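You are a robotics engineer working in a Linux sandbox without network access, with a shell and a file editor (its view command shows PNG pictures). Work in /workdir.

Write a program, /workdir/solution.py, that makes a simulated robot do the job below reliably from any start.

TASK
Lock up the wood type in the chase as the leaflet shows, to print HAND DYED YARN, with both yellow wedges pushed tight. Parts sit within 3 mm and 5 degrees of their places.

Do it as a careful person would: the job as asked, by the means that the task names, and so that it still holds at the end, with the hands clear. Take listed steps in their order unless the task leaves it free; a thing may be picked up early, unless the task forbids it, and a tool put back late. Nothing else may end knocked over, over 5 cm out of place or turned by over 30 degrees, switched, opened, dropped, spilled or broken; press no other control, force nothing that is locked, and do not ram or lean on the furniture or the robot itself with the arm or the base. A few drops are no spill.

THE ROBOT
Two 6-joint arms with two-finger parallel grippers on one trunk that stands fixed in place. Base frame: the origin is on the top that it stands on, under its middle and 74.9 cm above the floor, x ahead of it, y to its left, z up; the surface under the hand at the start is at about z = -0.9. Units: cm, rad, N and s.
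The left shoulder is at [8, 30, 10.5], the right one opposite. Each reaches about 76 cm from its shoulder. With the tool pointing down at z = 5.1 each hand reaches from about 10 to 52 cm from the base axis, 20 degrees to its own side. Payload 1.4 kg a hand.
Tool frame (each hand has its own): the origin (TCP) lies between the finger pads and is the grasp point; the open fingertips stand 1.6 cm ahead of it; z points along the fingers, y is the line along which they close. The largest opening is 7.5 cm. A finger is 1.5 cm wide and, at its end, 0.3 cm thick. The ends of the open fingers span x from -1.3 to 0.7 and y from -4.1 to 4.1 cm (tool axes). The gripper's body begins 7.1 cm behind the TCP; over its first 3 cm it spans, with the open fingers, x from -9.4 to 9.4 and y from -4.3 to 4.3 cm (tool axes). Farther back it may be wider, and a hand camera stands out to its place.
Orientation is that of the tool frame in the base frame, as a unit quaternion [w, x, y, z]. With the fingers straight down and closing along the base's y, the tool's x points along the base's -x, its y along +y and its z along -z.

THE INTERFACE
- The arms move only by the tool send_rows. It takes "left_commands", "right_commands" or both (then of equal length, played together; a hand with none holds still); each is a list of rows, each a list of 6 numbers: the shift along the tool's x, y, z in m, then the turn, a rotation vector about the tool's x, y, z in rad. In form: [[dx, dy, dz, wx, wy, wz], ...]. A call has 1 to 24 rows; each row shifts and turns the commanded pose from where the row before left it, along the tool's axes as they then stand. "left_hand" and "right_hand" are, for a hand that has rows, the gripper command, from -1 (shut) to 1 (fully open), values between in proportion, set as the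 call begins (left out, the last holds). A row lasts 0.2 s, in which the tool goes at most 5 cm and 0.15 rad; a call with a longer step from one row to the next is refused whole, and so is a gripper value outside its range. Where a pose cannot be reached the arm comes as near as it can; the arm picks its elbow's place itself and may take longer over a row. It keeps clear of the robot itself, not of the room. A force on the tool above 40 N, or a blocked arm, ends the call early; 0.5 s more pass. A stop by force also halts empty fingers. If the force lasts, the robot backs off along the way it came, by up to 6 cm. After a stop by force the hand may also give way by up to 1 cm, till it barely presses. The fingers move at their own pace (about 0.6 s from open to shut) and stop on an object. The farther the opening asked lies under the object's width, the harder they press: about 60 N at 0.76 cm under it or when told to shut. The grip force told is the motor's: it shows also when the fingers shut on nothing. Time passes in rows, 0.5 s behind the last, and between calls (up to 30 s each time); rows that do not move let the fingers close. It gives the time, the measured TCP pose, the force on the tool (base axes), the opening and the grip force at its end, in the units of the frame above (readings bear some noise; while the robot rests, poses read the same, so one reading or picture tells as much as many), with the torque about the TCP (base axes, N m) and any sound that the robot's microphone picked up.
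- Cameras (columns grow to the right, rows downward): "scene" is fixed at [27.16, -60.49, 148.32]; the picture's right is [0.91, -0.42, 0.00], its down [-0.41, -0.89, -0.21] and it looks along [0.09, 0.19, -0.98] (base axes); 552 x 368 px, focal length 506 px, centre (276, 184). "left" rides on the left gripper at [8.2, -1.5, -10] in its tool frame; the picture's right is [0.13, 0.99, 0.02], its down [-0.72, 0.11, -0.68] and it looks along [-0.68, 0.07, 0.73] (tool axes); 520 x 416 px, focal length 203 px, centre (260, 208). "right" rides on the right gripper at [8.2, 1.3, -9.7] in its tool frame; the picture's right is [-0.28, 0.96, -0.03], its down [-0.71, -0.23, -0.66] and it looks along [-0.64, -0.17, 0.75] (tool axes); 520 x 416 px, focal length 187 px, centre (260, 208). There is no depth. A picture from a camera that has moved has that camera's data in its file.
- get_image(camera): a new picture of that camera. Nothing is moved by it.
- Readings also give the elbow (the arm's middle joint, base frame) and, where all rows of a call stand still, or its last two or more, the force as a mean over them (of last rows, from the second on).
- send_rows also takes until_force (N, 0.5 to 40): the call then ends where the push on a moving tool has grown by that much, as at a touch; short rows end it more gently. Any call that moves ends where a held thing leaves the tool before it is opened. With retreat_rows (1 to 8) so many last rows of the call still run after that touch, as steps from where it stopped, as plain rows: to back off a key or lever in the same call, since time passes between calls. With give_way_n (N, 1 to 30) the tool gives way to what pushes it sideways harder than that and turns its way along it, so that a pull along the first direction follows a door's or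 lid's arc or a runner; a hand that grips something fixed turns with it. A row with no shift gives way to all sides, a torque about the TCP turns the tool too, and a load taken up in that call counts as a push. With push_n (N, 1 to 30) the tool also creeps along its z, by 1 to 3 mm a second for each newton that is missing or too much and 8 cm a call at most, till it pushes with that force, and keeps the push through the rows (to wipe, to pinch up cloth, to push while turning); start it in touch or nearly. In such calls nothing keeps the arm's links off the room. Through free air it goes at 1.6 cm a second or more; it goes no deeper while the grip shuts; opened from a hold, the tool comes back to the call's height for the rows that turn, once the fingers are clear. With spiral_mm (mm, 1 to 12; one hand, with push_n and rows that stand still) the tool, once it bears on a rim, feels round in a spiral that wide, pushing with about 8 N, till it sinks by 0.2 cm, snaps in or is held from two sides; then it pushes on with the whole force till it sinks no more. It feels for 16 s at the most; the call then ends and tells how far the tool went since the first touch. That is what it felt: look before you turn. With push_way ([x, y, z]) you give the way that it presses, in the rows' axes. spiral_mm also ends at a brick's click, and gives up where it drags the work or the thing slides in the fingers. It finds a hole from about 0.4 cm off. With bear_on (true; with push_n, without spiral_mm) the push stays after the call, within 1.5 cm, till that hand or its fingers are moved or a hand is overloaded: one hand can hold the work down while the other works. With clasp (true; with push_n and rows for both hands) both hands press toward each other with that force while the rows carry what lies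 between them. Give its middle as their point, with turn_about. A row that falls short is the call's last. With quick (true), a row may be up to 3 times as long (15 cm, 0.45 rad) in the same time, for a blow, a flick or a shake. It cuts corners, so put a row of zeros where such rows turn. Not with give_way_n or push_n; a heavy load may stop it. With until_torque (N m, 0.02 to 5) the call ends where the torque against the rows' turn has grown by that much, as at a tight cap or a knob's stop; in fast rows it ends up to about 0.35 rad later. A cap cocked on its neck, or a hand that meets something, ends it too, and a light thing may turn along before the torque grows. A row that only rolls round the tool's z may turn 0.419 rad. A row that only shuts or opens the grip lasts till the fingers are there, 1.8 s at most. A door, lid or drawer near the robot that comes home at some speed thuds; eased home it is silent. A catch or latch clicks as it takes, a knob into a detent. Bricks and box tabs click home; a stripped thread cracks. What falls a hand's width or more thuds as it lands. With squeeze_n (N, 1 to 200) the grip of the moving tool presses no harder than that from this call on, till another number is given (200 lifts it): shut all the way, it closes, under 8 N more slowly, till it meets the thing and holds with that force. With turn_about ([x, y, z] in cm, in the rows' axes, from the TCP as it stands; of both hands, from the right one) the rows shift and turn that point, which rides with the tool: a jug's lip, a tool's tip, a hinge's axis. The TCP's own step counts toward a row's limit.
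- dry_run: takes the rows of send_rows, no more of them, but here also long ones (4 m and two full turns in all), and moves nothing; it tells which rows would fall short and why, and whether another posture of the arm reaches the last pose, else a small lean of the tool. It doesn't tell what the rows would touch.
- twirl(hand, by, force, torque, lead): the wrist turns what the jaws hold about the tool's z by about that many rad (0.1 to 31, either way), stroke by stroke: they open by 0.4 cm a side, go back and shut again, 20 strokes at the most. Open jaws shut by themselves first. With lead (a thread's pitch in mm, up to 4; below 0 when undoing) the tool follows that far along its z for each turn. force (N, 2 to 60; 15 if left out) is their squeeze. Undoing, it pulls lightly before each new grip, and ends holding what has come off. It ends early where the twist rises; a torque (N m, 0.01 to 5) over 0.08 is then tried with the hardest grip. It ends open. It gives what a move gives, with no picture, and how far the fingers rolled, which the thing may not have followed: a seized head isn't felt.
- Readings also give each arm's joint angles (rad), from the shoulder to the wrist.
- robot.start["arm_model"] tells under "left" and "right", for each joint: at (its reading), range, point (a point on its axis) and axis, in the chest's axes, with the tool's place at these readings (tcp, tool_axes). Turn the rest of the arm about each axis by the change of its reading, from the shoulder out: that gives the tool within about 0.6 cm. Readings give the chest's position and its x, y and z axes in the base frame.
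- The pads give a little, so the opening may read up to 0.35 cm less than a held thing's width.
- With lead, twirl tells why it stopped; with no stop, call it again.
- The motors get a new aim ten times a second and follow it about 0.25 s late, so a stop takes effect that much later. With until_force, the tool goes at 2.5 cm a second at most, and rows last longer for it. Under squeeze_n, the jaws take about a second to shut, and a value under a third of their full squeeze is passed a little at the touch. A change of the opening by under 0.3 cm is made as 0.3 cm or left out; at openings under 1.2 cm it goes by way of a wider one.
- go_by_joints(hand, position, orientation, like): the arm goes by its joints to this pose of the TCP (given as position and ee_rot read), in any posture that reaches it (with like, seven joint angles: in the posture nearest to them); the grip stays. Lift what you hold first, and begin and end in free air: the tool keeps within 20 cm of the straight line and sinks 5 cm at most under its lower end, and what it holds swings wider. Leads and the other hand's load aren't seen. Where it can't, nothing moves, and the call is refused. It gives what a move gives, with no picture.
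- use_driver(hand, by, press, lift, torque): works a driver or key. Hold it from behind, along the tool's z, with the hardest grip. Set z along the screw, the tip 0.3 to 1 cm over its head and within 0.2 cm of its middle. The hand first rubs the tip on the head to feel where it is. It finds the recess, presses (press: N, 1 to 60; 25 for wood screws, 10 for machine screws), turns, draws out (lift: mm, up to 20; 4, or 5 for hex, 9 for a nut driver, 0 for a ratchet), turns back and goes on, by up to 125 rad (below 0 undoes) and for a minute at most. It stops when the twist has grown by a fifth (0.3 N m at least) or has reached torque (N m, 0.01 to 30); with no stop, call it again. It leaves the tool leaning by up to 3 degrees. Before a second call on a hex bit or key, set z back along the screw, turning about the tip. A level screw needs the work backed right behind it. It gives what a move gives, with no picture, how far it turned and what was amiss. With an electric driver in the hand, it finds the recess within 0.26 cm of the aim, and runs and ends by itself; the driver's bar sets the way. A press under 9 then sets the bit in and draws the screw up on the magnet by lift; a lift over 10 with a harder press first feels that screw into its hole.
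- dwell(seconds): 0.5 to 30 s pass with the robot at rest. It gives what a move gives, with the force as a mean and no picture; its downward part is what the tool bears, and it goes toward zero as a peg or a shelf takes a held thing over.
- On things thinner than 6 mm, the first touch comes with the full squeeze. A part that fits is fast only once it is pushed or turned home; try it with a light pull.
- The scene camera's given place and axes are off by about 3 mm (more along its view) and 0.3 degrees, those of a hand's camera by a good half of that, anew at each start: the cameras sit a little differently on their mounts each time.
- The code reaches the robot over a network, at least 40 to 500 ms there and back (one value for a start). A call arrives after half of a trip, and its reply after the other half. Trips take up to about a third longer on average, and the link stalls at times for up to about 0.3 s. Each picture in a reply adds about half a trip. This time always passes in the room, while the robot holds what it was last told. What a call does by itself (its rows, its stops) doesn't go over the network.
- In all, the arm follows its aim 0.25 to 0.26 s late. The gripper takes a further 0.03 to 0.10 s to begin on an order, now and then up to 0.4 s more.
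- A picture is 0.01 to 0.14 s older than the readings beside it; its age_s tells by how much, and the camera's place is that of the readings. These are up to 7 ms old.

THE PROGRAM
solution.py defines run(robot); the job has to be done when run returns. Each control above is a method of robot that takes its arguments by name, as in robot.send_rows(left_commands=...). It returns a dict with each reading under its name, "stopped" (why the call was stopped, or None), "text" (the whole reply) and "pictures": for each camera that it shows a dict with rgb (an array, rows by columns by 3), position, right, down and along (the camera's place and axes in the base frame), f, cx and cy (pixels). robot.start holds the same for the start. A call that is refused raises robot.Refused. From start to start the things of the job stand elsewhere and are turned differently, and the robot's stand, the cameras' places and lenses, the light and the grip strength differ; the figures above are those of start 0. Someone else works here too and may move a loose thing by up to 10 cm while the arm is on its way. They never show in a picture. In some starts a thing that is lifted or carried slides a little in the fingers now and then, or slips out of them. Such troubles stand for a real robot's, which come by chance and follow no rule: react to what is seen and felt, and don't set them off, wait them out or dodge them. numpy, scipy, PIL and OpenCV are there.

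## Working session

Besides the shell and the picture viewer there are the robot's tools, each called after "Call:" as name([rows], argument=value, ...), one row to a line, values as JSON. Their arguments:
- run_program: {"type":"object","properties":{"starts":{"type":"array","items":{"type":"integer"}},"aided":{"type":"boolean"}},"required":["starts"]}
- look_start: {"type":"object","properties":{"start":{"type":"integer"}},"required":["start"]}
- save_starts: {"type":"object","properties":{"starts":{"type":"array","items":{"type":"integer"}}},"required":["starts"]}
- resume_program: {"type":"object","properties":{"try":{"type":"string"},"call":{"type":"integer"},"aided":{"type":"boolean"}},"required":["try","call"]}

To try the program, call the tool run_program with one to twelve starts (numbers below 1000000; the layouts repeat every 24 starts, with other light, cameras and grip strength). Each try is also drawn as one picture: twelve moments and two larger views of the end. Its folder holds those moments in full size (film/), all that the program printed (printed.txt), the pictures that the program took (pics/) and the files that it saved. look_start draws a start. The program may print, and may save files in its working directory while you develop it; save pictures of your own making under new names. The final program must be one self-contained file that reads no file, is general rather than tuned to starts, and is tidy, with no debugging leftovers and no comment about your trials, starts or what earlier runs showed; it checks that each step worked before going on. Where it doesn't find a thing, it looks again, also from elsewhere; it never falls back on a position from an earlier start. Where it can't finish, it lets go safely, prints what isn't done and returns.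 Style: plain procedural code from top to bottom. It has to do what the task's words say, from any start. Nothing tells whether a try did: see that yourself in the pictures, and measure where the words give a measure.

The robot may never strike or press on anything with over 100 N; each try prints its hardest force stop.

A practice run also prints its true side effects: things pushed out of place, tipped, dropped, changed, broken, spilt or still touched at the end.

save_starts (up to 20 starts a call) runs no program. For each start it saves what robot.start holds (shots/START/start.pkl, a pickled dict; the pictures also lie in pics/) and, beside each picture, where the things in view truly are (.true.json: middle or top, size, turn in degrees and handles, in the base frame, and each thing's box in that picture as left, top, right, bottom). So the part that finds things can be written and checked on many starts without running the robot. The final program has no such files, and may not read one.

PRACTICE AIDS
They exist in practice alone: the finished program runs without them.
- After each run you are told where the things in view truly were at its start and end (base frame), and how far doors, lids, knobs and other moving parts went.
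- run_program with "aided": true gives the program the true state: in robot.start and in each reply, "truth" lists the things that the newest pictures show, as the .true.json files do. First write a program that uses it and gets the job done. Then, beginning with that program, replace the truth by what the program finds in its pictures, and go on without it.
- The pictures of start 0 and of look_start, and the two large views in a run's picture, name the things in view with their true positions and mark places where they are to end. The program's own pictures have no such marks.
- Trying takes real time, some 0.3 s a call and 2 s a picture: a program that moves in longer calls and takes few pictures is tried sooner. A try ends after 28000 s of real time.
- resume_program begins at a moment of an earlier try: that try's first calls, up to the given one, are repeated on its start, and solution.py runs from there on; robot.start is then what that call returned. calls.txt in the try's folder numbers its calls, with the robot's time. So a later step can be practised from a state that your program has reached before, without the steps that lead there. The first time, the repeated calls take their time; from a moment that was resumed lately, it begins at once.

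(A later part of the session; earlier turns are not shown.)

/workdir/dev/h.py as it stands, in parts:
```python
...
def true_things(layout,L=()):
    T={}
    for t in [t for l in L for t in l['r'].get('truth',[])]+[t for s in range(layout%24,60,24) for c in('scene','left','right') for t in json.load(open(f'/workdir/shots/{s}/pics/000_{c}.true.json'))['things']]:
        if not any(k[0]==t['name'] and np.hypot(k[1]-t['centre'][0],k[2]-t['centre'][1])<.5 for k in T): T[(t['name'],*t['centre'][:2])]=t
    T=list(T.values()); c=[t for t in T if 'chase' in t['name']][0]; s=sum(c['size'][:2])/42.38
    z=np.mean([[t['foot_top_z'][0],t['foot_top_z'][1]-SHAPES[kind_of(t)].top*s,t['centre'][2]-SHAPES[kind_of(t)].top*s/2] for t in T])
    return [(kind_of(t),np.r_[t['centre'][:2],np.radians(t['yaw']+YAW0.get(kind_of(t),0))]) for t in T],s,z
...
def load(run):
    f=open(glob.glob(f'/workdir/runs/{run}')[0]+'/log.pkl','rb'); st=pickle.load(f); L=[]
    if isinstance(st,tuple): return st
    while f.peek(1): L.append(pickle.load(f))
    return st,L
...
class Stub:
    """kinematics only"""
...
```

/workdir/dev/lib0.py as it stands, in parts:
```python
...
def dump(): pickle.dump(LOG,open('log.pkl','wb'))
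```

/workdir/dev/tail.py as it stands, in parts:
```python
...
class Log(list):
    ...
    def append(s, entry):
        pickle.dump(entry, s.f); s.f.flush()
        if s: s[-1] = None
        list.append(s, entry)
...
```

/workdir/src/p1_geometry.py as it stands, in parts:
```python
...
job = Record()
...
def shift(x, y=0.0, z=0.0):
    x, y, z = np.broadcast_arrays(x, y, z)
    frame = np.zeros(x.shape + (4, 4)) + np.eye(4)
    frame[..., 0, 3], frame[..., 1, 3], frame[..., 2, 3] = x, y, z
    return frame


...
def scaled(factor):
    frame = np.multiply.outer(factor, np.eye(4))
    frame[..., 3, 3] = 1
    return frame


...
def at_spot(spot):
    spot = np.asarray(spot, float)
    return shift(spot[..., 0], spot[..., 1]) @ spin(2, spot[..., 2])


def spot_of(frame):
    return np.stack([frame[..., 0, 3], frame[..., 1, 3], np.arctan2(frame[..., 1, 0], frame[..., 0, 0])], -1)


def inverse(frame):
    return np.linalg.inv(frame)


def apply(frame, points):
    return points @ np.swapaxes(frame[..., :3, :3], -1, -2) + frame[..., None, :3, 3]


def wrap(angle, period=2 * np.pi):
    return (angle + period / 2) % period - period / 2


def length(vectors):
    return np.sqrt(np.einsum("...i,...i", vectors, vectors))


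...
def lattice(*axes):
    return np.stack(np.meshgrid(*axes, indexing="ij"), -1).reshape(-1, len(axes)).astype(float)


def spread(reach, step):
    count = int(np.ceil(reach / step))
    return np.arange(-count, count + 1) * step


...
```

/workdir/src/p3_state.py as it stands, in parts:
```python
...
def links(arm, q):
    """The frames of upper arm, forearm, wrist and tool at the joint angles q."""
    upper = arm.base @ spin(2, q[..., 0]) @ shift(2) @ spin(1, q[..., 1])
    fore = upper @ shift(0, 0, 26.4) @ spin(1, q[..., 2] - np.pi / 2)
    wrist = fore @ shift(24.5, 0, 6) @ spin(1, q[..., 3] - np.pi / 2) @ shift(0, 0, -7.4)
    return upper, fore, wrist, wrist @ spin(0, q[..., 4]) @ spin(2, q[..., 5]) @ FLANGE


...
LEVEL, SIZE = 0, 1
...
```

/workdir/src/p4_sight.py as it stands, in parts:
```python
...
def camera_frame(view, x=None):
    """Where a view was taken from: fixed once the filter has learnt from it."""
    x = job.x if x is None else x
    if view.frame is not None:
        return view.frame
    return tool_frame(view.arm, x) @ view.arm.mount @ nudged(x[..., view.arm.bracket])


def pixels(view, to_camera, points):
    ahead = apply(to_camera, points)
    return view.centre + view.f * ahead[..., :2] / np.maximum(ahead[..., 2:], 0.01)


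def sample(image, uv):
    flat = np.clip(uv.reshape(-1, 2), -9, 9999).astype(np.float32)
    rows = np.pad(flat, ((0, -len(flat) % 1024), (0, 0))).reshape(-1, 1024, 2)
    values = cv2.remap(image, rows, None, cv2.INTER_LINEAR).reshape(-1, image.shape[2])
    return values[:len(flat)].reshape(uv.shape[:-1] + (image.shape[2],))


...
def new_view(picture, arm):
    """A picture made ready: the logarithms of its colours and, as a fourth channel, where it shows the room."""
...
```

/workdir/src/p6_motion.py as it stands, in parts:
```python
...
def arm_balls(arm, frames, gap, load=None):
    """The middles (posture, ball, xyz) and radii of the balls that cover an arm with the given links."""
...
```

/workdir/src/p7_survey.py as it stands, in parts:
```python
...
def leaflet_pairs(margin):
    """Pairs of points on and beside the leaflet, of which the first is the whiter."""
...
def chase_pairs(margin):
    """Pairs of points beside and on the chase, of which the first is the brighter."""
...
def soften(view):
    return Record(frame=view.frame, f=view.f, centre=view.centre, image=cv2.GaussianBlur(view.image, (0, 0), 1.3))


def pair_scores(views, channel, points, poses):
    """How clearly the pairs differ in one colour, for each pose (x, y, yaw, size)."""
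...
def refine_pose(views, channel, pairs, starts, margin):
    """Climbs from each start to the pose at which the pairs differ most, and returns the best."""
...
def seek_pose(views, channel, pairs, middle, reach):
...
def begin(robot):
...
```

```bash
cd /workdir; cat src/p4*.py | head -150
```

```text
# ---------------------------------------------------------------- pictures

GRAIN = 5  # pixels per cm of a picture that is flattened onto a level plane
BRIGHTNESS = np.float32([0.86, 0.37, -0.55])  # blue counts against it, which cancels white glare
CONTRAST = np.float32(2 * np.eye(3) - 2 / 3 + 1 / 9)  # weighs changes of hue above changes of light


def camera_frame(view, x=None):
    """Where a view was taken from: fixed once the filter has learnt from it."""
    x = job.x if x is None else x
    if view.frame is not None:
        return view.frame
    return tool_frame(view.arm, x) @ view.arm.mount @ nudged(x[..., view.arm.bracket])


def pixels(view, to_camera, points):
    ahead = apply(to_camera, points)
    return view.centre + view.f * ahead[..., :2] / np.maximum(ahead[..., 2:], 0.01)


def sample(image, uv):
    flat = np.clip(uv.reshape(-1, 2), -9, 9999).astype(np.float32)
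    rows = np.pad(flat, ((0, -len(flat) % 1024), (0, 0))).reshape(-1, 1024, 2)
    values = cv2.remap(image, rows, None, cv2.INTER_LINEAR).reshape(-1, image.shape[2])
    return values[:len(flat)].reshape(uv.shape[:-1] + (image.shape[2],))


def gripper_mask(view, size):
    """1 where a hand's picture is free of its own gripper."""
    free = np.ones(size, np.uint8)
    tip = [[0.6, 0, 1.6], [-0.6, 0, 1.6], [0.6, 0.3, 1.6], [0.7, 0, -5.3], [0.7, 2.0, -5.3], [-5, 0, -5.6]]
    root = [[-2.6, 0, -1.6], [-9.6, 0, -5.6], [0.7, 0, -5.3], [0.7, 2.0, -5.3], [-2, 2.0, -7.2], [-9.6, 2.0, -7.2]]
    pieces = [lattice([-9.6, -0.5], [-4.6, 4.6], [-6.8, -9]), lattice([-7, -1.4], [-3, 3], [-9, -13])]
    pieces += [(np.array(piece) + [0, view.gap / 2, 0]) * [1, side, 1] for piece in (tip, root) for side in (1, -1)]
    to_camera = inverse(view.arm.mount @ nudged(job.x[view.arm.bracket]))
    for piece in pieces:
        corners = np.clip(pixels(view, to_camera, piece), -9999, 9999).astype(np.int32)
        cv2.fillConvexPoly(free, cv2.convexHull(corners), 0)
    return cv2.erode(free, np.ones((7, 7)))


def log_colours(rgb):
    """The logarithms of a picture's colours, with what is nearly burnt out by the sun drawn apart."""
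    colours = cv2.GaussianBlur(rgb.astype(np.float32) / 255, (0, 0), 0.7)
    return np.log(colours + 0.12) + 0.6 * np.exp((colours.min(2, keepdims=True) - 1) / 0.06)


def new_view(picture, arm):
    """A picture made ready: the logarithms of its colours and, as a fourth channel, where it shows the room."""
    view = Record(arm=arm, f=picture["f"], rgb=picture["rgb"], centre=np.array([picture["cx"], picture["cy"]]) - 0.5)
    view.frame, view.q, view.gap = (None, arm.q, arm.gap) if arm else (given_frame(picture), None, None)
    colours = log_colours(view.rgb)
    free = np.ones(colours.shape[:2]) if arm is None else gripper_mask(view, colours.shape[:2])
    view.image = np.dstack([colours, free]).astype(np.float32)
    return view


def edge_field(image):
    """Two vectors a pixel: the way of rising brightness, and the way of any change of colour as a doubled angle."""
    dx, dy = (cv2.Scharr(image[..., :3], -1, *order, scale=1 / 32) for order in ((1, 0), (0, 1)))
    rise = np.dstack([dx @ BRIGHTNESS, dy @ BRIGHTNESS])
    xx, xy, yy = (np.einsum("ijk,ijk->ij", cv2.transform(a, CONTRAST), b) for a, b in ((dx, dx), (dx, dy), (dy, dy)))
    steep, strong = (0.5 * (e + cv2.dilate(e, np.ones((3, 3))))[..., None] for e in (length(rise) ** 2, xx + yy))
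    return np.dstack([rise / np.sqrt(steep + 0.04 ** 2), np.dstack([xx - yy, 2 * xy]) / (strong + 0.025 ** 2)])


def flatten(view, frame, top, reach):
    """The view as from straight above, on the plane at height top of a frame, and the edges in it."""
    half = np.ceil(np.broadcast_to(reach, 2) * GRAIN).astype(int)
    to_camera = inverse(camera_frame(view)) @ frame
    lens = np.array([[view.f, 0, view.centre[0]], [0, view.f, view.centre[1]], [0, 0, 1]])
    plane = to_camera @ shift(*(-half / GRAIN), top) @ scaled(0.5 / GRAIN)
    image = cv2.pyrDown(cv2.warpPerspective(view.image, lens @ plane[:3, [0, 1, 3]], tuple(4 * half + 1),
                                            flags=cv2.INTER_LINEAR | cv2.WARP_INVERSE_MAP))
    rows, columns = np.ogrid[:image.shape[0], :image.shape[1]]
    ahead = 2 * plane[2, 0] * columns + 2 * plane[2, 1] * rows + plane[2, 3] > 1
    free = cv2.erode(((image[..., 3] > 0.995) & ahead).astype(np.float32), np.ones((3, 3)))
    field = edge_field(image) * free[..., None]
    return Record(image=image, field=field, free=free[..., None], half=half, top=top, frame=frame,
                  eye=inverse(to_camera)[:3, 3])


def match_scores(flat, shape, spots, shown=True):
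    """How well the shape's edges agree with the picture at each spot, from -1 to 1, and the share in view."""
    edges = shape.edges
    turn, origin = np.exp(1j * spots[:, 2:]), spots[:, :1] + 1j * spots[:, 1:2]
    normals, eye = turn * (edges[:, 2] + 1j * edges[:, 3]), complex(*flat.eye[:2])
    rays = origin + turn * (edges[:, 0] + 1j * edges[:, 1]) - eye
    heights = np.where((rays * normals.conj()).real < 0, edges[:, 4], edges[:, 5])
    exists = ~np.isnan(heights)
    onto = eye + rays * (flat.eye[2] - flat.top) / (flat.eye[2] - np.nan_to_num(heights))
    uv = np.stack([onto.real, onto.imag], -1) * GRAIN + flat.half
    field, doubled = sample(flat.field, uv), normals ** 2
    rises = field[..., 0] * normals.real + field[..., 1] * normals.imag
    changes = field[..., 2] * doubled.real + field[..., 3] * doubled.imag
    dark = edges[:, 6] * ((heights > 0) | (edges[:, 6] > 0))
    agree = dark * rises + (1 - abs(dark)) * np.maximum(changes, -0.3)
    weight = exists * shown / exists.sum(1, keepdims=True)
    share = (weight * sample(flat.free, uv)[..., 0]).sum(1)
    return (weight * agree).sum(1) / (0.85 * share + 0.15), share


def best_match(flat, shape, spots, shown=True):
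    """The best of the spots, refined: spot, score and share in view."""
    step = np.array([0.2, 0.2, 0.25 / length(shape.outline).max()])
    for shrink in (1, 0.7, 0.5, 0.3, 0):
        scores, shares = match_scores(flat, shape, spots, shown)
        best = scores.argmax()
        found = spots[best], scores[best], shares[best]
        spots = spots[best] + lattice(*[[-1, 0, 1]] * 3) * step * shrink
    return found


def wire_scores(view, field, wires, frames):
    """For a block in each of the frames, however it is turned: the sum of its visible edge points' agreement with
    a wire field, and their number."""
    to_camera = (inverse(camera_frame(view)) @ frames).astype(np.float32)
    points, ways, first, second = np.moveaxis(wires.astype(np.float32)
                                              @ np.swapaxes(to_camera[:, None, :3, :3], -1, -2), 2, 0)
    points = points + to_camera[:, None, :3, 3]
    facing = [np.einsum("ijk,ijk->ij", points, normals) < 0 for normals in (first, second)]
    flat = points[..., :2] / np.maximum(points[..., 2:], 0.01)
    du, dv = np.moveaxis(unit(ways[..., :2] - flat * ways[..., 2:]), -1, 0)
    values = sample(field, view.centre + view.f * flat)
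    weights = (((facing[0] | facing[1]) - 0.4 * (facing[0] & facing[1]))
               * values[..., 2] * (points[..., 2] < values[..., 3] + 0.4))
    agree = values[..., 0] * (dv * dv - du * du) - values[..., 1] * 2 * du * dv
    return (weights * np.maximum(agree, -0.2)).sum(1), weights.sum(1)


def depth_map(view, solids):
    """How far ahead of the camera each pixel meets one of the solids, up to 100 cm."""
    rows, columns = view.image.shape[:2]
    camera, uv = camera_frame(view), lattice(np.arange(0.5, rows, 2), np.arange(0.5, columns, 2))[:, ::-1]
    ends = apply(camera, 100 * np.c_[(uv - view.centre) / view.f, np.ones(len(uv))]).reshape(len(uv) // (columns // 2),
                                                                                             -1, 3)
    return cv2.resize(np.float32([100 * first_hits(solids, camera[None, :3, 3], row) for row in ends]), (columns, rows))


def wire_field(view, blur, depth=100):
    """For each pixel: the way of its edge as a doubled angle, whether it shows the room, and its depth."""
    field = cv2.GaussianBlur(np.dstack([edge_field(view.image)[..., 2:], view.image[..., 3]]), (0, 0), blur)
    return np.dstack([field, np.broadcast_to(np.float32(depth), field.shape[:2])])


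def spots_around(shape, spot, distance, angle):
    return spot + lattice(spread(distance, 0.33), spread(distance, 0.33),
                          spread(angle, 0.45 / length(shape.outline).max()))
```

```bash
cd /workdir; cat > dev/l1.py <<'E'
exec(open('/workdir/dev/h.py').read())
for s in sys.argv[1:]:
    st=pickle.load(open(f'/workdir/shots/{s}/start.pkl','rb'))
    begin(Stub(st)); t=time.time()
    scenes=[soften(new_view(st['pictures']['scene'],None))]
    p=seek_pose(scenes,2,leaflet_pairs,(48,0),(42,74))
    print(s,int(s)%24,p,pair_scores(scenes,2,leaflet_pairs(.5),p[None]),round(time.time()-t,1),flush=True)
E
python dev/l1.py 14 38 86 85 84 13 37
```

```text
14 14 [40.15 29.8   0.2   1.11] [0.6] 1.0
38 14 [40.05 29.5   0.22  1.09] [0.66] 0.9
86 14 [20.   26.    0.14  0.93] [0.47] 1.1
85 13 [ 58.55 -32.6    4.92   1.02] [0.96] 0.9
84 12 [33.7  45.25  0.68  0.98] [0.73] 0.7
13 13 [ 58.85 -31.65   4.91   1.  ] [0.88] 0.7
37 13 [ 58.75 -31.9    4.91   1.  ] [0.83] 0.8
```

```bash
cd /workdir; cat > dev/l2.py <<'E'
exec(open('/workdir/dev/h.py').read())
st=pickle.load(open(f'/workdir/shots/86/start.pkl','rb'))
begin(Stub(st))
scenes=[soften(new_view(st['pictures']['scene'],None))]
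p=refine_pose(scenes,2,leaflet_pairs,[np.array([40.1,29.6,.21,1.1])],.5)
for q in (p,np.array([20,26,.14,.93]),np.r_[p[:3],1]):
  print(q,[pair_scores(scenes,2,leaflet_pairs(m),q[None]) for m in (.5,1.3)])
E
python dev/l2.py; python dev/l1.py $(seq 0 59) | sort -n -k2
```

```text
[39.6  29.9   0.22  1.11] [array([0.61], dtype=float32), array([0.58], dtype=float32)]
[20.   26.    0.14  0.93] [array([0.46], dtype=float32), array([0.46], dtype=float32)]
[39.6  29.9   0.22  1.  ] [array([0.32], dtype=float32), array([0.31], dtype=float32)]
0 0 [57.95 -6.15  5.67  1.04] [0.79] 1.0
24 0 [57.6  -6.85  5.67  1.04] [0.94] 0.7
48 0 [57.   -6.15  5.67  1.04] [0.93] 0.8
1 1 [44.55 -5.    5.53  1.03] [0.85] 0.8
25 1 [44.3  -4.85  5.53  1.02] [0.97] 0.8
49 1 [44.6  -5.6   5.53  1.03] [0.96] 0.8
2 2 [50.9   0.85  4.56  1.09] [0.82] 1.0
26 2 [50.5   0.45  4.56  1.08] [0.64] 0.7
50 2 [50.7   0.1   4.57  1.08] [0.84] 0.9
27 3 [51.15 -4.3   4.52  1.05] [0.83] 0.7
3 3 [51.75 -4.5   4.51  1.06] [0.77] 0.8
51 3 [51.6  -4.85  4.52  1.05] [0.8] 0.9
28 4 [52.45 -6.9   5.41  1.1 ] [0.91] 0.7
4 4 [52.1  -6.95  5.45  1.09] [0.9] 0.7
52 4 [53.15 -6.5   5.42  1.11] [0.89] 0.8
29 5 [55.25 -6.    5.39  1.05] [0.79] 0.8
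5 5 [54.8  -6.4   5.39  1.04] [0.81] 0.8
53 5 [54.55 -5.65  5.38  1.03] [0.91] 0.9
30 6 [49.95  1.2   5.67  1.09] [0.86] 0.8
54 6 [49.15  1.4   5.68  1.08] [0.92] 0.8
6 6 [49.35  0.4   5.69  1.07] [0.89] 0.8
31 7 [47.35 -0.8   5.69  0.96] [0.79] 0.8
55 7 [48.35 -0.45  5.7   0.95] [0.85] 0.8
7 7 [48.3  -0.45  5.69  0.96] [0.94] 0.8
32 8 [ 56.85 -26.55   4.86   0.99] [0.77] 1.1
56 8 [ 57.45 -26.35   4.86   0.99] [0.85] 0.8
8 8 [ 56.6  -25.6    4.85   0.99] [0.86] 1.0
33 9 [ 53.95 -15.35   4.85   0.96] [0.75] 0.9
57 9 [ 54.3  -14.85   4.84   0.95] [0.7] 0.8
9 9 [ 53.3  -15.3    4.86   0.97] [0.66] 0.9
10 10 [55.7  -5.    5.53  0.97] [0.81] 0.8
34 10 [56.45 -5.1   5.54  0.97] [0.85] 0.8
58 10 [56.5  -5.6   5.53  0.97] [0.88] 0.9
11 11 [ 57.3  -13.     4.93   1.09] [0.87] 0.8
35 11 [ 56.   -12.6    4.94   1.08] [0.58] 0.8
59 11 [ 57.3  -13.95   4.94   1.07] [0.89] 0.8
12 12 [34.15 44.05  0.69  0.97] [0.89] 0.8
36 12 [33.15 44.55  0.68  0.98] [0.9] 0.9
13 13 [ 58.85 -31.65   4.91   1.  ] [0.88] 0.9
37 13 [ 58.75 -31.9    4.91   1.  ] [0.83] 0.9
14 14 [40.15 29.8   0.2   1.11] [0.6] 0.8
38 14 [40.05 29.5   0.22  1.09] [0.66] 0.9
15 15 [ 53.4  -18.4    4.78   1.08] [0.76] 0.8
39 15 [ 52.5  -17.4    4.78   1.08] [0.83] 0.9
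16 16 [51.3  -6.2   4.49  1.05] [0.8] 0.9
40 16 [50.95 -7.05  4.49  1.07] [0.71] 0.9
17 17 [ 64.7  -16.4    5.46   1.  ] [0.87] 0.9
41 17 [ 64.85 -16.55   5.46   1.01] [0.94] 0.8
18 18 [ 49.7  -29.     4.75   1.05] [0.97] 0.7
42 18 [ 50.35 -29.45   4.76   1.06] [0.88] 1.0
19 19 [51.15 -7.15  4.82  1.06] [0.9] 0.8
43 19 [50.15 -6.    4.83  1.07] [0.93] 0.8
20 20 [ 56.9  -13.     5.41   1.05] [0.93] 0.8
44 20 [ 57.   -13.45   5.4    1.05] [0.93] 0.8
21 21 [54.8  -7.8   4.96  0.98] [0.76] 0.7
45 21 [55.2  -8.75  4.95  0.98] [0.84] 0.8
22 22 [46.7  -5.25  4.84  1.06] [0.78] 0.8
46 22 [46.7  -4.15  4.84  1.07] [0.87] 0.8
23 23 [51.05 -3.95  4.72  1.01] [0.88] 0.6
47 23 [50.95 -4.45  4.72  1.  ] [0.95] 0.9
```

Call:
save_starts(starts=[1200,1201,1202,1203,1204,1205,1206,1207,1208,1209,1210,1211,1212,1213,1214,1215,1216,1217,1218,1219])

```text
shots/1200: start.pkl, pics/000_scene.true.json, pics/000_right.true.json, pics/000_left.true.json
shots/1201: start.pkl, pics/000_scene.true.json, pics/000_right.true.json, pics/000_left.true.json
shots/1202: start.pkl, pics/000_scene.true.json, pics/000_right.true.json, pics/000_left.true.json
shots/1203: start.pkl, pics/000_scene.true.json, pics/000_right.true.json, pics/000_left.true.json
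shots/1204: start.pkl, pics/000_scene.true.json, pics/000_right.true.json, pics/000_left.true.json
shots/1205: start.pkl, pics/000_scene.true.json, pics/000_right.true.json, pics/000_left.true.json
shots/1206: start.pkl, pics/000_scene.true.json, pics/000_right.true.json, pics/000_left.true.json
shots/1207: start.pkl, pics/000_scene.true.json, pics/000_right.true.json, pics/000_left.true.json
shots/1208: start.pkl, pics/000_scene.true.json, pics/000_right.true.json, pics/000_left.true.json
shots/1209: start.pkl, pics/000_scene.true.json, pics/000_right.true.json, pics/000_left.true.json
shots/1210: start.pkl, pics/000_scene.true.json, pics/000_right.true.json, pics/000_left.true.json
shots/1211: start.pkl, pics/000_scene.true.json, pics/000_right.true.json, pics/000_left.true.json
shots/1212: start.pkl, pics/000_scene.true.json, pics/000_right.true.json, pics/000_left.true.json
shots/1213: start.pkl, pics/000_scene.true.json, pics/000_right.true.json, pics/000_left.true.json
shots/1214: start.pkl, pics/000_scene.true.json, pics/000_right.true.json, pics/000_left.true.json
shots/1215: start.pkl, pics/000_scene.true.json, pics/000_right.true.json, pics/000_left.true.json
shots/1216: start.pkl, pics/000_scene.true.json, pics/000_right.true.json, pics/000_left.true.json
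shots/1217: start.pkl, pics/000_scene.true.json, pics/000_right.true.json, pics/000_left.true.json
shots/1218: start.pkl, pics/000_scene.true.json, pics/000_right.true.json, pics/000_left.true.json
shots/1219: start.pkl, pics/000_scene.true.json, pics/000_right.true.json, pics/000_left.true.json
```

Call:
save_starts(starts=[1238,1262,1286,1310,1334,1358,1382,1406,1430,1454,1236,1260,1226,1250,1233,1257,1235,1259,1222,1221])

```text
shots/1238: start.pkl, pics/000_scene.true.json, pics/000_right.true.json, pics/000_left.true.json
shots/1262: start.pkl, pics/000_scene.true.json, pics/000_right.true.json, pics/000_left.true.json
shots/1286: start.pkl, pics/000_scene.true.json, pics/000_right.true.json, pics/000_left.true.json
shots/1310: start.pkl, pics/000_scene.true.json, pics/000_right.true.json, pics/000_left.true.json
shots/1334: start.pkl, pics/000_scene.true.json, pics/000_right.true.json, pics/000_left.true.json
shots/1358: start.pkl, pics/000_scene.true.json, pics/000_right.true.json, pics/000_left.true.json
shots/1382: start.pkl, pics/000_scene.true.json, pics/000_right.true.json, pics/000_left.true.json
shots/1406: start.pkl, pics/000_scene.true.json, pics/000_right.true.json, pics/000_left.true.json
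shots/1430: start.pkl, pics/000_scene.true.json, pics/000_right.true.json, pics/000_left.true.json
shots/1454: start.pkl, pics/000_scene.true.json, pics/000_right.true.json, pics/000_left.true.json
shots/1236: start.pkl, pics/000_scene.true.json, pics/000_right.true.json, pics/000_left.true.json
shots/1260: start.pkl, pics/000_scene.true.json, pics/000_right.true.json, pics/000_left.true.json
shots/1226: start.pkl, pics/000_scene.true.json, pics/000_right.true.json, pics/000_left.true.json
shots/1250: start.pkl, pics/000_scene.true.json, pics/000_right.true.json, pics/000_left.true.json
shots/1233: start.pkl, pics/000_scene.true.json, pics/000_right.true.json, pics/000_left.true.json
shots/1257: start.pkl, pics/000_scene.true.json, pics/000_right.true.json, pics/000_left.true.json
shots/1235: start.pkl, pics/000_scene.true.json, pics/000_right.true.json, pics/000_left.true.json
shots/1259: start.pkl, pics/000_scene.true.json, pics/000_right.true.json, pics/000_left.true.json
shots/1222: start.pkl, pics/000_scene.true.json, pics/000_right.true.json, pics/000_left.true.json
shots/1221: start.pkl, pics/000_scene.true.json, pics/000_right.true.json, pics/000_left.true.json
```

```bash
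cd /workdir; grep -n "def \|^[A-Z_]* =" src/p1*.py src/p2*.py src/p3*.py src/p5*.py | cut -c1-170; grep -n "scene_view\|soften" src/*.py
```

```text
src/p1_geometry.py:31:def shift(x, y=0.0, z=0.0):
src/p1_geometry.py:38:def spin(axis, angle):
src/p1_geometry.py:48:def scaled(factor):
src/p1_geometry.py:54:def nudged(v):
src/p1_geometry.py:59:def at_spot(spot):
src/p1_geometry.py:64:def spot_of(frame):
src/p1_geometry.py:68:def inverse(frame):
src/p1_geometry.py:72:def apply(frame, points):
src/p1_geometry.py:76:def wrap(angle, period=2 * np.pi):
src/p1_geometry.py:80:def length(vectors):
src/p1_geometry.py:84:def unit(vectors):
src/p1_geometry.py:88:def lattice(*axes):
src/p1_geometry.py:92:def spread(reach, step):
src/p1_geometry.py:97:def rectangle(width, height):
src/p1_geometry.py:101:def outward(outline):
src/p1_geometry.py:106:def grown(outline, margin):
src/p1_geometry.py:110:def prism(outline, low, high):
src/p1_geometry.py:117:def distance_to(planes, points):
src/p2_parts.py:5:LETTER_WIDTH = dict(A=3.56, D=3.37, E=2.97, H=3.315, N=3.215, R=2.92, Y=3.77, S=2.95, O=3.55)
src/p2_parts.py:7:STRIP_WIDTH = 1.256
src/p2_parts.py:9:HALF_TAPER = np.arctan(1 / 12)
src/p2_parts.py:13:GLYPHS = dict(
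src/p2_parts.py:33:def edge_points(outline, step, z_facing, z_away, dark, doubt, hole=False):
src/p2_parts.py:48:def wire_frame(outline, top):
src/p2_parts.py:59:def block_shape(outline, top, period=2 * np.pi, dark=0.0):
src/p2_parts.py:71:def letter_shape(letter, size=1.0):
src/p2_parts.py:87:def chase_shape():
src/p2_parts.py:101:SHAPES = {letter: letter_shape(letter) for letter in GLYPHS}
src/p2_parts.py:104:LETTERS = list(SHAPES)
src/p2_parts.py:107:STRIP_ON_SIDE = "strip fallen on face 1"
src/p2_parts.py:118:DARK_IN_CHASE = block_shape(SHAPES["dark taper"].outline, STICK_TOP)
src/p2_parts.py:122:GLOW = {"wedge": [0, 1, -0.6], "strip": [1, 0, -0.6], "red taper": [1, 0, -0.6]}
src/p2_parts.py:125:TINTS = {"letter": [[-9, 0, 0, -9, -9], [9, 0.48, 0.6, 9, 9]],
src/p2_parts.py:131:LINES = ["DNAH", "DEYD", "NRAY"]  # the words, mirrored as type is
src/p2_parts.py:132:NEEDED = [*"".join(LINES), "strip", "strip", "dark taper", "red taper", "wedge", "wedge"]
src/p2_parts.py:133:FAMILIES = [LETTERS, ["strip", "dark taper", "red taper"],
src/p3_state.py:5:DOWN = spin(1, np.pi)
src/p3_state.py:6:FLANGE = DOWN @ shift(4.4, 0, 16.63)
src/p3_state.py:9:def links(arm, q):
src/p3_state.py:17:def solve_joints(arm, tool):
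src/p3_state.py:35:WOBBLE = np.radians([0.12, 0.18, 0.18, 0.3, 0.2, 0.2])
src/p3_state.py:38:def new_states(values, doubts):
src/p3_state.py:47:def new_errors(doubts):
src/p3_state.py:51:def joint_readings(arm, reply):
src/p3_state.py:56:def given_frame(picture):
src/p3_state.py:62:def new_arm(name, side, start):
src/p3_state.py:76:def joint_errors(arm, q, x):
src/p3_state.py:83:def stand_error(arm, x):
src/p3_state.py:87:def true_links(arm, q, x):
src/p3_state.py:92:def tool_frame(arm, x=None):
src/p3_state.py:96:def joints_for(arm, tool):
src/p3_state.py:102:def new_thing(kind, spot, doubt, score=0.0):
src/p3_state.py:111:def reset_doubt(thing, doubts):
src/p3_state.py:116:def loosen(thing, distance, angle):
src/p3_state.py:120:def forget(thing):
src/p3_state.py:125:def thing_frame(thing, x=None):
src/p3_state.py:131:def shape_frame(thing, x=None):
src/p3_state.py:136:def table_frame():
src/p3_state.py:140:def solids_of(thing):
src/p5_track.py:5:def sharpness(view, frame):
src/p5_track.py:11:def edges_in_view(view, shape, frame, thing=None):
src/p5_track.py:20:def measure_edges(view, thing, frame, reach):
src/p5_track.py:49:def trial_states():
src/p5_track.py:55:def least_score(kind):
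src/p5_track.py:59:def follow(view, thing, open_, trials):
src/p5_track.py:103:def correct(view, matches):
src/p5_track.py:134:def take_in(view):
src/p5_track.py:147:def look(arm):
src/p5_track.py:153:def check_hold(view, thing):
src/p5_track.py:169:def note_joints(arm, q):
src/p5_track.py:179:FINGER_LINES = np.array([[[0.62, 0.24, 1.46], [0.6, 0.68, -0.9]], [[0.62, 0, 1.46], [0.6, 0, -0.9]],
src/p5_track.py:184:def sight_fingers(arm, views):
src/p7_survey.py:26:def soften(view):
src/p7_survey.py:378:def scene_view():
src/p7_survey.py:385:    scene = scene_view()
src/p7_survey.py:435:    scenes = [soften(new_view(job.robot.start["pictures"]["scene"], None))]
src/p7_survey.py:439:    scenes.append(soften(scene_view()))
src/p7_survey.py:451:    soft = [soften(view) for view in views]
src/p9_forme.py:225:        move = at_spot(find_chase([soften(view) for view in views + [scene_view()]], spot, 12)) @ inverse(at_spot(spot))
```

```bash
cd /workdir; sed -n 56,100p src/p3_state.py; cat > dev/l3.py <<'E'
exec(open('/workdir/dev/h.py').read())
from multiprocessing import Pool
TRUE={0:[57.5,-6.4,5.67],1:[44.5,-5.1,5.53],2:[50.7,.5,4.56],3:[51.5,-4.5,4.52],4:[52.5,-6.8,5.42],5:[54.9,-6,5.39],6:[49.5,1,5.68],7:[48,-.6,5.69],8:[57,-26.2,4.86],9:[53.9,-15.2,4.85],10:[56.2,-5.2,5.53],11:[56.9,-13.2,4.94],12:[33.7,44.6,.68],13:[58.7,-32,4.91],14:[40,29.7,.21],15:[53,-17.9,4.78],16:[51.1,-6.6,4.49],17:[64.8,-16.5,5.46],18:[50,-29.2,4.75],19:[50.6,-6.6,4.82],20:[57,-13.2,5.4],21:[55,-8.3,4.95],22:[46.7,-4.7,4.84],23:[51,-4.2,4.72]}
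def masked(view):
    free=np.ones(view.image.shape[:2],np.uint8)
    for arm in job.arms:
        p,r=arm_balls(arm,links(arm,arm.q),arm.gap); tc=inverse(view.frame)
        for uv,k in zip(pixels(view,tc,p),view.f*r/apply(tc,p)[:,2]): cv2.circle(free,tuple(np.round(uv).astype(int)),int(k+1),0,-1)
    view.image[...,3]=free; return view
MODE=[0]
def pair_scores(views, channel, points, poses):
    frames = shift(0, 0, job.x[LEVEL]) @ at_spot(poses) @ scaled(poses[:, 3])
    scores = 0
    for view in views:
        values = sample(view.image, pixels(view, inverse(view.frame) @ frames, points))
        bright, dark = values[:, ::2], values[:, 1::2]
        seen = np.minimum(bright[..., 3], dark[..., 3]) > 0.99
        t=np.tanh((bright[..., channel] - dark[..., channel]) / 0.35)
        if MODE[0]&2: t=np.minimum(t,t*np.interp(abs(bright[...,0]-bright[...,2]),[.25,.5],[1,0]))
        scores = scores + (seen * t).mean(1)/(0.5+0.5*seen.mean(1) if MODE[0]&1 else 1)
    return scores
def one(s):
    st=pickle.load(open(f'/workdir/shots/{s}/start.pkl','rb')); begin(Stub(st)); out=[]; tp=np.array(TRUE[int(s)%24])
    for m in (0,1,3):
        MODE[0]=m
        v=new_view(st['pictures']['scene'],None); v=[soften(masked(v) if m&1 else v)]
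        best=[]
        for yaw in np.radians(np.arange(0, 360, 7.5)):
            poses = lattice(48 + spread(42, 2), spread(74, 2), [yaw], [.96,1.02,1.08])
            sc = pair_scores(v, 2, leaflet_pairs(1.3), poses); near=(length(poses[:,:2]-tp[:2])<7)&(abs(wrap(yaw-tp[2]))<.3)
            best.append(((sc*near).max(),(sc*~near).max(),poses[(sc*near).argmax()],poses[(sc*~near).argmax()]))
        a=max(best,key=lambda b:b[0]); b=max(best,key=lambda b:b[1])
        pa=refine_pose(v,2,leaflet_pairs,[a[2]],.5); pb=refine_pose(v,2,leaflet_pairs,[b[3]],.5)
        out+=[a[0],b[1],*pair_scores(v,2,leaflet_pairs(.5),np.array([pa,pb]))]
    vals=sample(v[0].image,pixels(v[0],inverse(v[0].frame)@shift(0,0,-.45)@at_spot(pa)@scaled(pa[3]),leaflet_pairs(1.3)))[::2]; vals=vals[vals[:,3]>.99]
    return [int(s),int(s)%24]+out+[np.median(vals[:,0]-vals[:,2])]
S=sorted((d for d in os.listdir('shots') if d.isdigit()),key=int)
R=np.array(Pool(2).map(one,S)); np.save('v/l3.npy',R)
print(R[np.argsort(R[:,4]-R[:,5])[:16]]); print((R[:,2:14:2]-R[:,3:14:2]).min(0),np.sort(R[:,-1])[[0,1,2,-3,-2,-1]])
E
time python dev/l3.py
```

```text
def given_frame(picture):
    frame = shift(*picture["position"])
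    frame[:3, :3] = np.transpose([picture["right"], picture["down"], picture["along"]])
    return frame


def new_arm(name, side, start):
    arm = Record(name=name, side=side, base=shift(6, 30 * side, 10.48), held=None, bias=np.zeros(6),
                 unsent=np.zeros(6), adrift=False, at_work=False)
    arm.q = arm.aim = arm.parked = joint_readings(arm, start)
    arm.gap = start[name + "_finger_gap"]
    arm.mount = inverse(links(arm, arm.q)[3]) @ given_frame(start["pictures"][name])
    arm.offset = new_errors(np.radians([0.5, 0.6, 0.6, 2.5, 2, 2]))
    arm.sag = new_errors(np.radians([0.1, 0.4, 0.6, 0.5, 0.4, 0.1]))
    arm.wobble = new_errors(WOBBLE)
    arm.stand = new_errors([0.7, 0.7, 0, 0.4, 0.01, 0.01])
    arm.bracket = new_errors([0.22, 0.22, 0.005, 0.25, 0.005, 0.005])
    return arm


def joint_errors(arm, q, x):
    fore = np.sin(q[..., 1] + q[..., 2] - 0.24) - 1
    load = np.stack([q[..., 0], np.sin(q[..., 1]) - 0.5 + fore, fore, np.sin(q[..., 1:4].sum(-1)), q[..., 4],
                     q[..., 5]], -1)
    return x[..., arm.offset] + x[..., arm.wobble] + x[..., arm.sag] * load


def stand_error(arm, x):
    return arm.base @ nudged(x[..., arm.stand]) @ inverse(arm.base)


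def true_links(arm, q, x):
    stand = stand_error(arm, x)
    return [stand @ frame for frame in links(arm, q + joint_errors(arm, q, x))]


def tool_frame(arm, x=None):
    return true_links(arm, arm.q, job.x if x is None else x)[3]


def joints_for(arm, tool):
    """The joint readings at which the tool truly has the given frames."""
    q = solve_joints(arm, inverse(stand_error(arm, job.x)) @ tool)
    return q - joint_errors(arm, q, job.x)

[[1454.     14.      0.45    0.42    0.43    0.47    0.44    0.4     0.49    0.44    0.44    0.36    0.49    0.38    0.15]
 [1358.     14.      0.45    0.41    0.46    0.41    0.45    0.41    0.49    0.41    0.45    0.34    0.47    0.28    0.2 ]
 [1310.     14.      0.52    0.52    0.59    0.54    0.64    0.39    0.75    0.39    0.64    0.35    0.75    0.39    0.06]
 [1286.     14.      0.4     0.41    0.42    0.36    0.45    0.38    0.49    0.46    0.45    0.31    0.48    0.25    0.23]
 [1214.     14.      0.44    0.57    0.61    0.49    0.49    0.52    0.57    0.46    0.38    0.4     0.43    0.37    0.3 ]
 [1238.     14.      0.45    0.45    0.53    0.41    0.51    0.44    0.59    0.46    0.49    0.39    0.59    0.4     0.13]
 [  14.     14.      0.49    0.42    0.6     0.48    0.54    0.41    0.48    0.38    0.51    0.41    0.57    0.33    0.19]
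 [  57.      9.      0.65    0.52    0.7     0.56    0.73    0.51    0.76    0.56    0.72    0.41    0.75    0.44    0.19]
 [  35.     11.      0.57    0.38    0.58    0.41    0.6     0.38    0.61    0.4     0.6     0.38    0.61    0.4    -0.13]
 [  30.      6.      0.86    0.5     0.86    0.7     0.8     0.46    0.8     0.43    0.75    0.36    0.72    0.35    0.18]
 [1430.     14.      0.6     0.46    0.64    0.47    0.68    0.41    0.7     0.44    0.68    0.39    0.7     0.4     0.1 ]
 [1204.      4.      0.54    0.39    0.55    0.38    0.58    0.41    0.59    0.42    0.55    0.38    0.58    0.37    0.08]
 [  39.     15.      0.83    0.48    0.83    0.64    0.79    0.5     0.81    0.52    0.77    0.49    0.81    0.51    0.08]
 [1262.     14.      0.52    0.44    0.6     0.41    0.5     0.47    0.6     0.46    0.5     0.42    0.6     0.41    0.11]
 [1406.     14.      0.71    0.47    0.71    0.51    0.7     0.44    0.75    0.4     0.7     0.43    0.75    0.38    0.06]
 [1216.     16.      0.71    0.5     0.73    0.51    0.66    0.51    0.7     0.53    0.66    0.5     0.67    0.53    0.18]]
[-0.13 -0.05 -0.03  0.03 -0.02  0.04] [-0.13 -0.03 -0.02  0.32  0.34  0.39]
real	6m50.073s
user	11m18.840s
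sys	2m5.426s
```

```bash
cd /workdir; python - <<'E'
from PIL import Image
S=[1454,1358,1286,1214,1238,1310]
W,H=460,307
m=Image.new('RGB',((W+384)*2,H*3))
for i,s in enumerate(S):
    x=(i%2)*(W+384); y=(i//2)*H
    m.paste(Image.open(f'shots/{s}/pics/000_scene.png').resize((W,H)),(x,y))
    m.paste(Image.open(f'shots/{s}/pics/000_left.png').resize((384,H)),(x+W,y))
m.save('v/a.png')
E
grep -n "LEAFLET_" src/p2*.py src/p1*.py
```

```text
src/p2_parts.py:10:LEAFLET_WIDTH, LEAFLET_HEIGHT, LEAFLET_LEAN = 42.0, 29.7, 0.54
```

View /workdir/v/a.png

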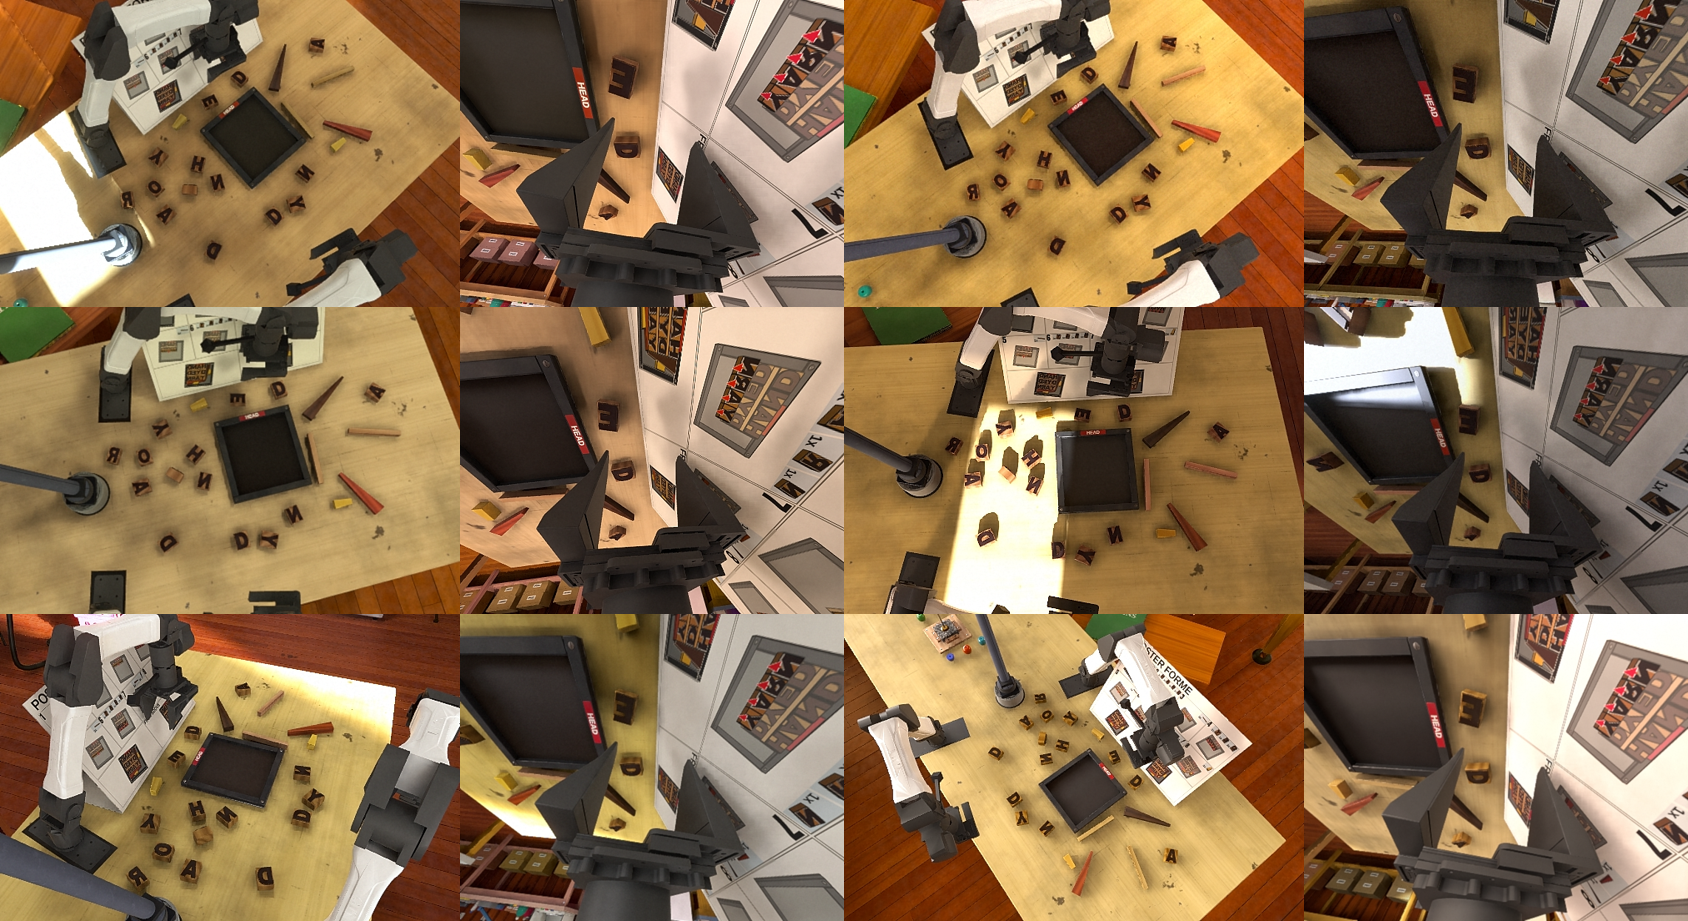

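```bash
cd /workdir; cat > dev/l4.py <<'E'
exec(open('/workdir/dev/l3.py').read().split('MODE=[0]')[0])
for s in range(24):
    T,size,z=true_things(s); c=[sp for k,sp in T if k=='chase'][0]
    r=spot_of(inverse(at_spot(np.array(TRUE[s])))@at_spot(c)); print(s,c,r[:2],np.degrees(r[2]).round())
E
python dev/l4.py
```

```text
0 [ 44.9  -22.7   -0.54] [ -0.92 -20.58] 4.0
1 [ 29.9  -21.9   -0.73] [  0.84 -22.24] 1.0
2 [31.4   4.7  -1.71] [ -1.22 -19.71] 1.0
3 [34.3  -0.2  -1.62] [ -0.93 -17.7 ] 8.0
4 [ 37.7  -16.8   -0.98] [ -2.02 -17.75] -7.0
5 [ 41.   -18.7   -0.82] [  1.18 -18.79] 4.0
6 [ 38.5  -16.5   -0.51] [  0.87 -20.65] 6.0
7 [ 41.   -19.7   -0.66] [  4.87 -19.75] -4.0
8 [ 36.3  -28.6   -1.38] [ -0.67 -20.83] 3.0
9 [ 32.5  -17.3   -1.41] [ -0.86 -21.49] 1.0
10 [ 41.8  -20.6   -0.79] [  0.03 -21.08] -2.0
11 [ 37.   -17.1   -1.41] [ -0.69 -20.27] -4.0
12 [44.6  26.6  -2.44] [ -2.84 -20.85] -179.0
13 [ 46.3  -36.8    1.73] [  2.27 -13.1 ] 178.0
14 [44.5   9.4   0.23] [  0.17 -20.79] 1.0
15 [ 32.9  -21.9   -1.48] [  2.63 -20.32] 1.0
16 [31.   -0.9  -1.82] [ -1.13 -20.86] -1.0
17 [ 48.1  -26.    -0.86] [ -4.39 -18.71] -2.0
18 [ 29.2  -28.4   -1.54] [ -1.58 -20.76] -0.0
19 [30.4  -8.8  -1.45] [  0.02 -20.32] 1.0
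20 [ 40.6  -26.3   -0.87] [ -0.29 -20.99] 1.0
21 [ 22.7  -16.5    0.24] [  0.37 -33.32] 90.0
22 [ 22.4  -17.4   -1.48] [  9.5  -25.72] -2.0
23 [28.5  1.2 -1.4] [ -5.57 -22.46] 10.0
```

```bash
cd /workdir; cat > dev/l5.py <<'E'
exec(open('/workdir/dev/l3.py').read().split('def one(s)')[0])
def one(s):
    st=pickle.load(open(f'/workdir/shots/{s}/start.pkl','rb')); begin(Stub(st)); tp=np.array(TRUE[int(s)%24])
    MODE[0]=1; v=[soften(masked(new_view(st['pictures']['scene'],None)))]
    H=[]
    for arm in job.arms:
        h=soften(arm.lens); h.frame=camera_frame(arm.lens); H.append(h)
    best=[]; C=[]
    for yaw in np.radians(np.arange(0, 360, 7.5)):
        poses = lattice(48 + spread(42, 2), spread(74, 2), [yaw], [.97,1.07])
        sc = pair_scores(v, 2, leaflet_pairs(1.3), poses)
        for k in range(2):
            best.append((sc.max(),poses[sc.argmax()])); sc=sc*(length(poses[:,:2]-poses[sc.argmax(),:2])>5)
        if yaw<1.56:
            poses = lattice(48 + spread(42, 2), spread(74, 2), [yaw], [1]); C.append(pair_scores(v,0,chase_pairs(1.3),poses))
    C=np.max(C,0); G=np.c_[poses[:,:2],0*C]
    c=[sp for k,sp in true_things(int(s))[0] if k=='chase'][0]; near=length(G[:,:2]-c[:2])<6
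    best.sort(key=lambda b:-b[0]); out=[]
    for r,(c0,p) in enumerate(best[:25]):
        MODE[0]=1; p=refine_pose(v,2,leaflet_pairs,[p],.5); f=[length((p-np.r_[tp,1])[:2]),abs(wrap(p[2]-tp[2])),r,c0,pair_scores(v,2,leaflet_pairs(.5),p[None])[0]]
        MODE[0]=3; f.append(pair_scores(v,2,leaflet_pairs(.5),p[None])[0])
        d=length(apply(inverse(at_spot(p)),G)[:,:2]-[0,-21]); f.append((C-.03*np.maximum(d-6,0)).max())
        MODE[0]=0; ps=p+lattice([-1.5,0,1.5],[-1.5,0,1.5],[0],[0]); f.append(sum(pair_scores([h],2,leaflet_pairs(1.3),ps).max() for h in H))
        f.append(sum(pair_scores([h],2,leaflet_pairs(2),p[None]).max() for h in H))
        out.append(f+list(p))
    return int(s),np.array(out),C[near].max(),C[~near].max()
S=sorted((d for d in os.listdir('shots') if d.isdigit()),key=int)
pickle.dump(Pool(2).map(one,S),open('v/l5.pkl','wb'))
E
time python dev/l5.py; cat > dev/l6.py <<'E'
import pickle,numpy as np
np.set_printoptions(precision=2,suppress=True,linewidth=170)
R=pickle.load(open('v/l5.pkl','rb'))
print('chase margins',[(s,round(float(a),2),round(float(b),2)) for s,o,a,b in sorted(R,key=lambda r:r[2]-r[3])[:6]])
for name,w in dict(base=[1,0,0,0,0],neutral=[0,1,0,0,0],chase=[1,0,.5,0,0],chase1=[1,0,1,0,0],hand=[1,0,0,.5,0],hand2=[1,0,0,0,.5],hand3=[1,0,0,0,1],ch=[1,0,.7,0,.7],all=[.5,.5,.7,0,.7]).items():
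    M=[]
    for s,o,a,b in R:
        t=o[:,4:9]@w; good=(o[:,0]<2.5)&(o[:,1]<.08); bad=(o[:,0]>4)|(o[:,1]>.15)
        M.append((round(float(t[good].max(initial=0)-t[bad].max()),2),s))
    print(name,sorted(M)[:9])
print('rank',sorted([(int(o[(o[:,0]<2.5)&(o[:,1]<.08),2].min(initial=99)),s) for s,o,a,b in R])[-6:])
E
python dev/l6.py
```

```text
multiprocessing.pool.RemoteTraceback: 
"""
Traceback (most recent call last):
  File "/workdir/dev/l5.py", line 16, in one
    C=np.max(C,0); G=np.c_[poses[:,:2],0*C]
                     ~~~~~^^^^^^^^^^^^^^^^^
ValueError: all the input array dimensions except for the concatenation axis must match exactly, but along dimension 0, the array at index 0 has size 6450 and the array at index 1 has size 3225
"""

The above exception was the direct cause of the following exception:

Traceback (most recent call last):
  File "/workdir/dev/l5.py", line 28, in <module>
    pickle.dump(Pool(2).map(one,S),open('v/l5.pkl','wb'))
                ~~~~~~~~~~~^^^^^^^
ValueError: all the input array dimensions except for the concatenation axis must match exactly, but along dimension 0, the array at index 0 has size 6450 and the array at index 1 has size 3225

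real	0m8.372s
user	0m13.112s
sys	0m2.809s
Traceback (most recent call last):
  File "/workdir/dev/l6.py", line 3, in <module>
    R=pickle.load(open('v/l5.pkl','rb'))
                  ~~~~^^^^^^^^^^^^^^^^^
FileNotFoundError: [Errno 2] No such file or directory: 'v/l5.pkl'
```

```bash
cd /workdir; sed -i 's/G=np.c_\[poses\[:,:2\],0\*C\]/G=lattice(48 + spread(42, 2), spread(74, 2), [0])/' dev/l5.py; time python dev/l5.py; python dev/l6.py
```

```text
chase margins [(1200, 0.23, 0.51), (0, 0.28, 0.47), (55, 0.32, 0.47), (54, 0.29, 0.42), (53, 0.38, 0.47), (1207, 0.44, 0.52)]
base [(0.04, 1286), (0.04, 1454), (0.05, 1358), (0.11, 1214), (0.12, 1238), (0.13, 1262), (0.16, 1216), (0.17, 14), (0.17, 1204)]
neutral [(0.05, 1214), (0.08, 1216), (0.1, 0), (0.1, 1454), (0.14, 1226), (0.14, 1286), (0.16, 1358), (0.2, 14), (0.2, 35)]
chase [(0.15, 1358), (0.18, 1286), (0.19, 1214), (0.19, 1454), (0.23, 1215), (0.23, 1216), (0.24, 16), (0.24, 35), (0.24, 1238)]
chase1 [(0.19, 22), (0.19, 1214), (0.21, 1200), (0.22, 1358), (0.23, 1215), (0.23, 1454), (0.24, 16), (0.25, 1286), (0.26, 35)]
hand [(0.13, 1454), (0.18, 1214), (0.18, 1286), (0.18, 1358), (0.19, 1204), (0.22, 1262), (0.23, 35), (0.23, 1238), (0.24, 1216)]
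hand2 [(0.11, 1454), (0.14, 1358), (0.16, 1204), (0.16, 1286), (0.17, 35), (0.17, 1214), (0.21, 1226), (0.23, 1262), (0.24, 15)]
hand3 [(0.14, 35), (0.14, 1204), (0.17, 56), (0.18, 1454), (0.19, 1215), (0.2, 1226), (0.21, 1358), (0.22, 1214), (0.23, 8)]
ch [(0.24, 54), (0.25, 35), (0.27, 15), (0.27, 1214), (0.27, 1358), (0.27, 1454), (0.29, 8), (0.29, 1200), (0.3, 84)]
all [(0.26, 35), (0.26, 54), (0.28, 8), (0.28, 15), (0.29, 1214), (0.3, 1200), (0.31, 0), (0.31, 26), (0.31, 1204)]
rank [(0, 1334), (0, 1358), (0, 1382), (0, 1406), (0, 1430), (0, 1454)]
real	1m47.365s
user	3m4.321s
sys	0m23.953s
```

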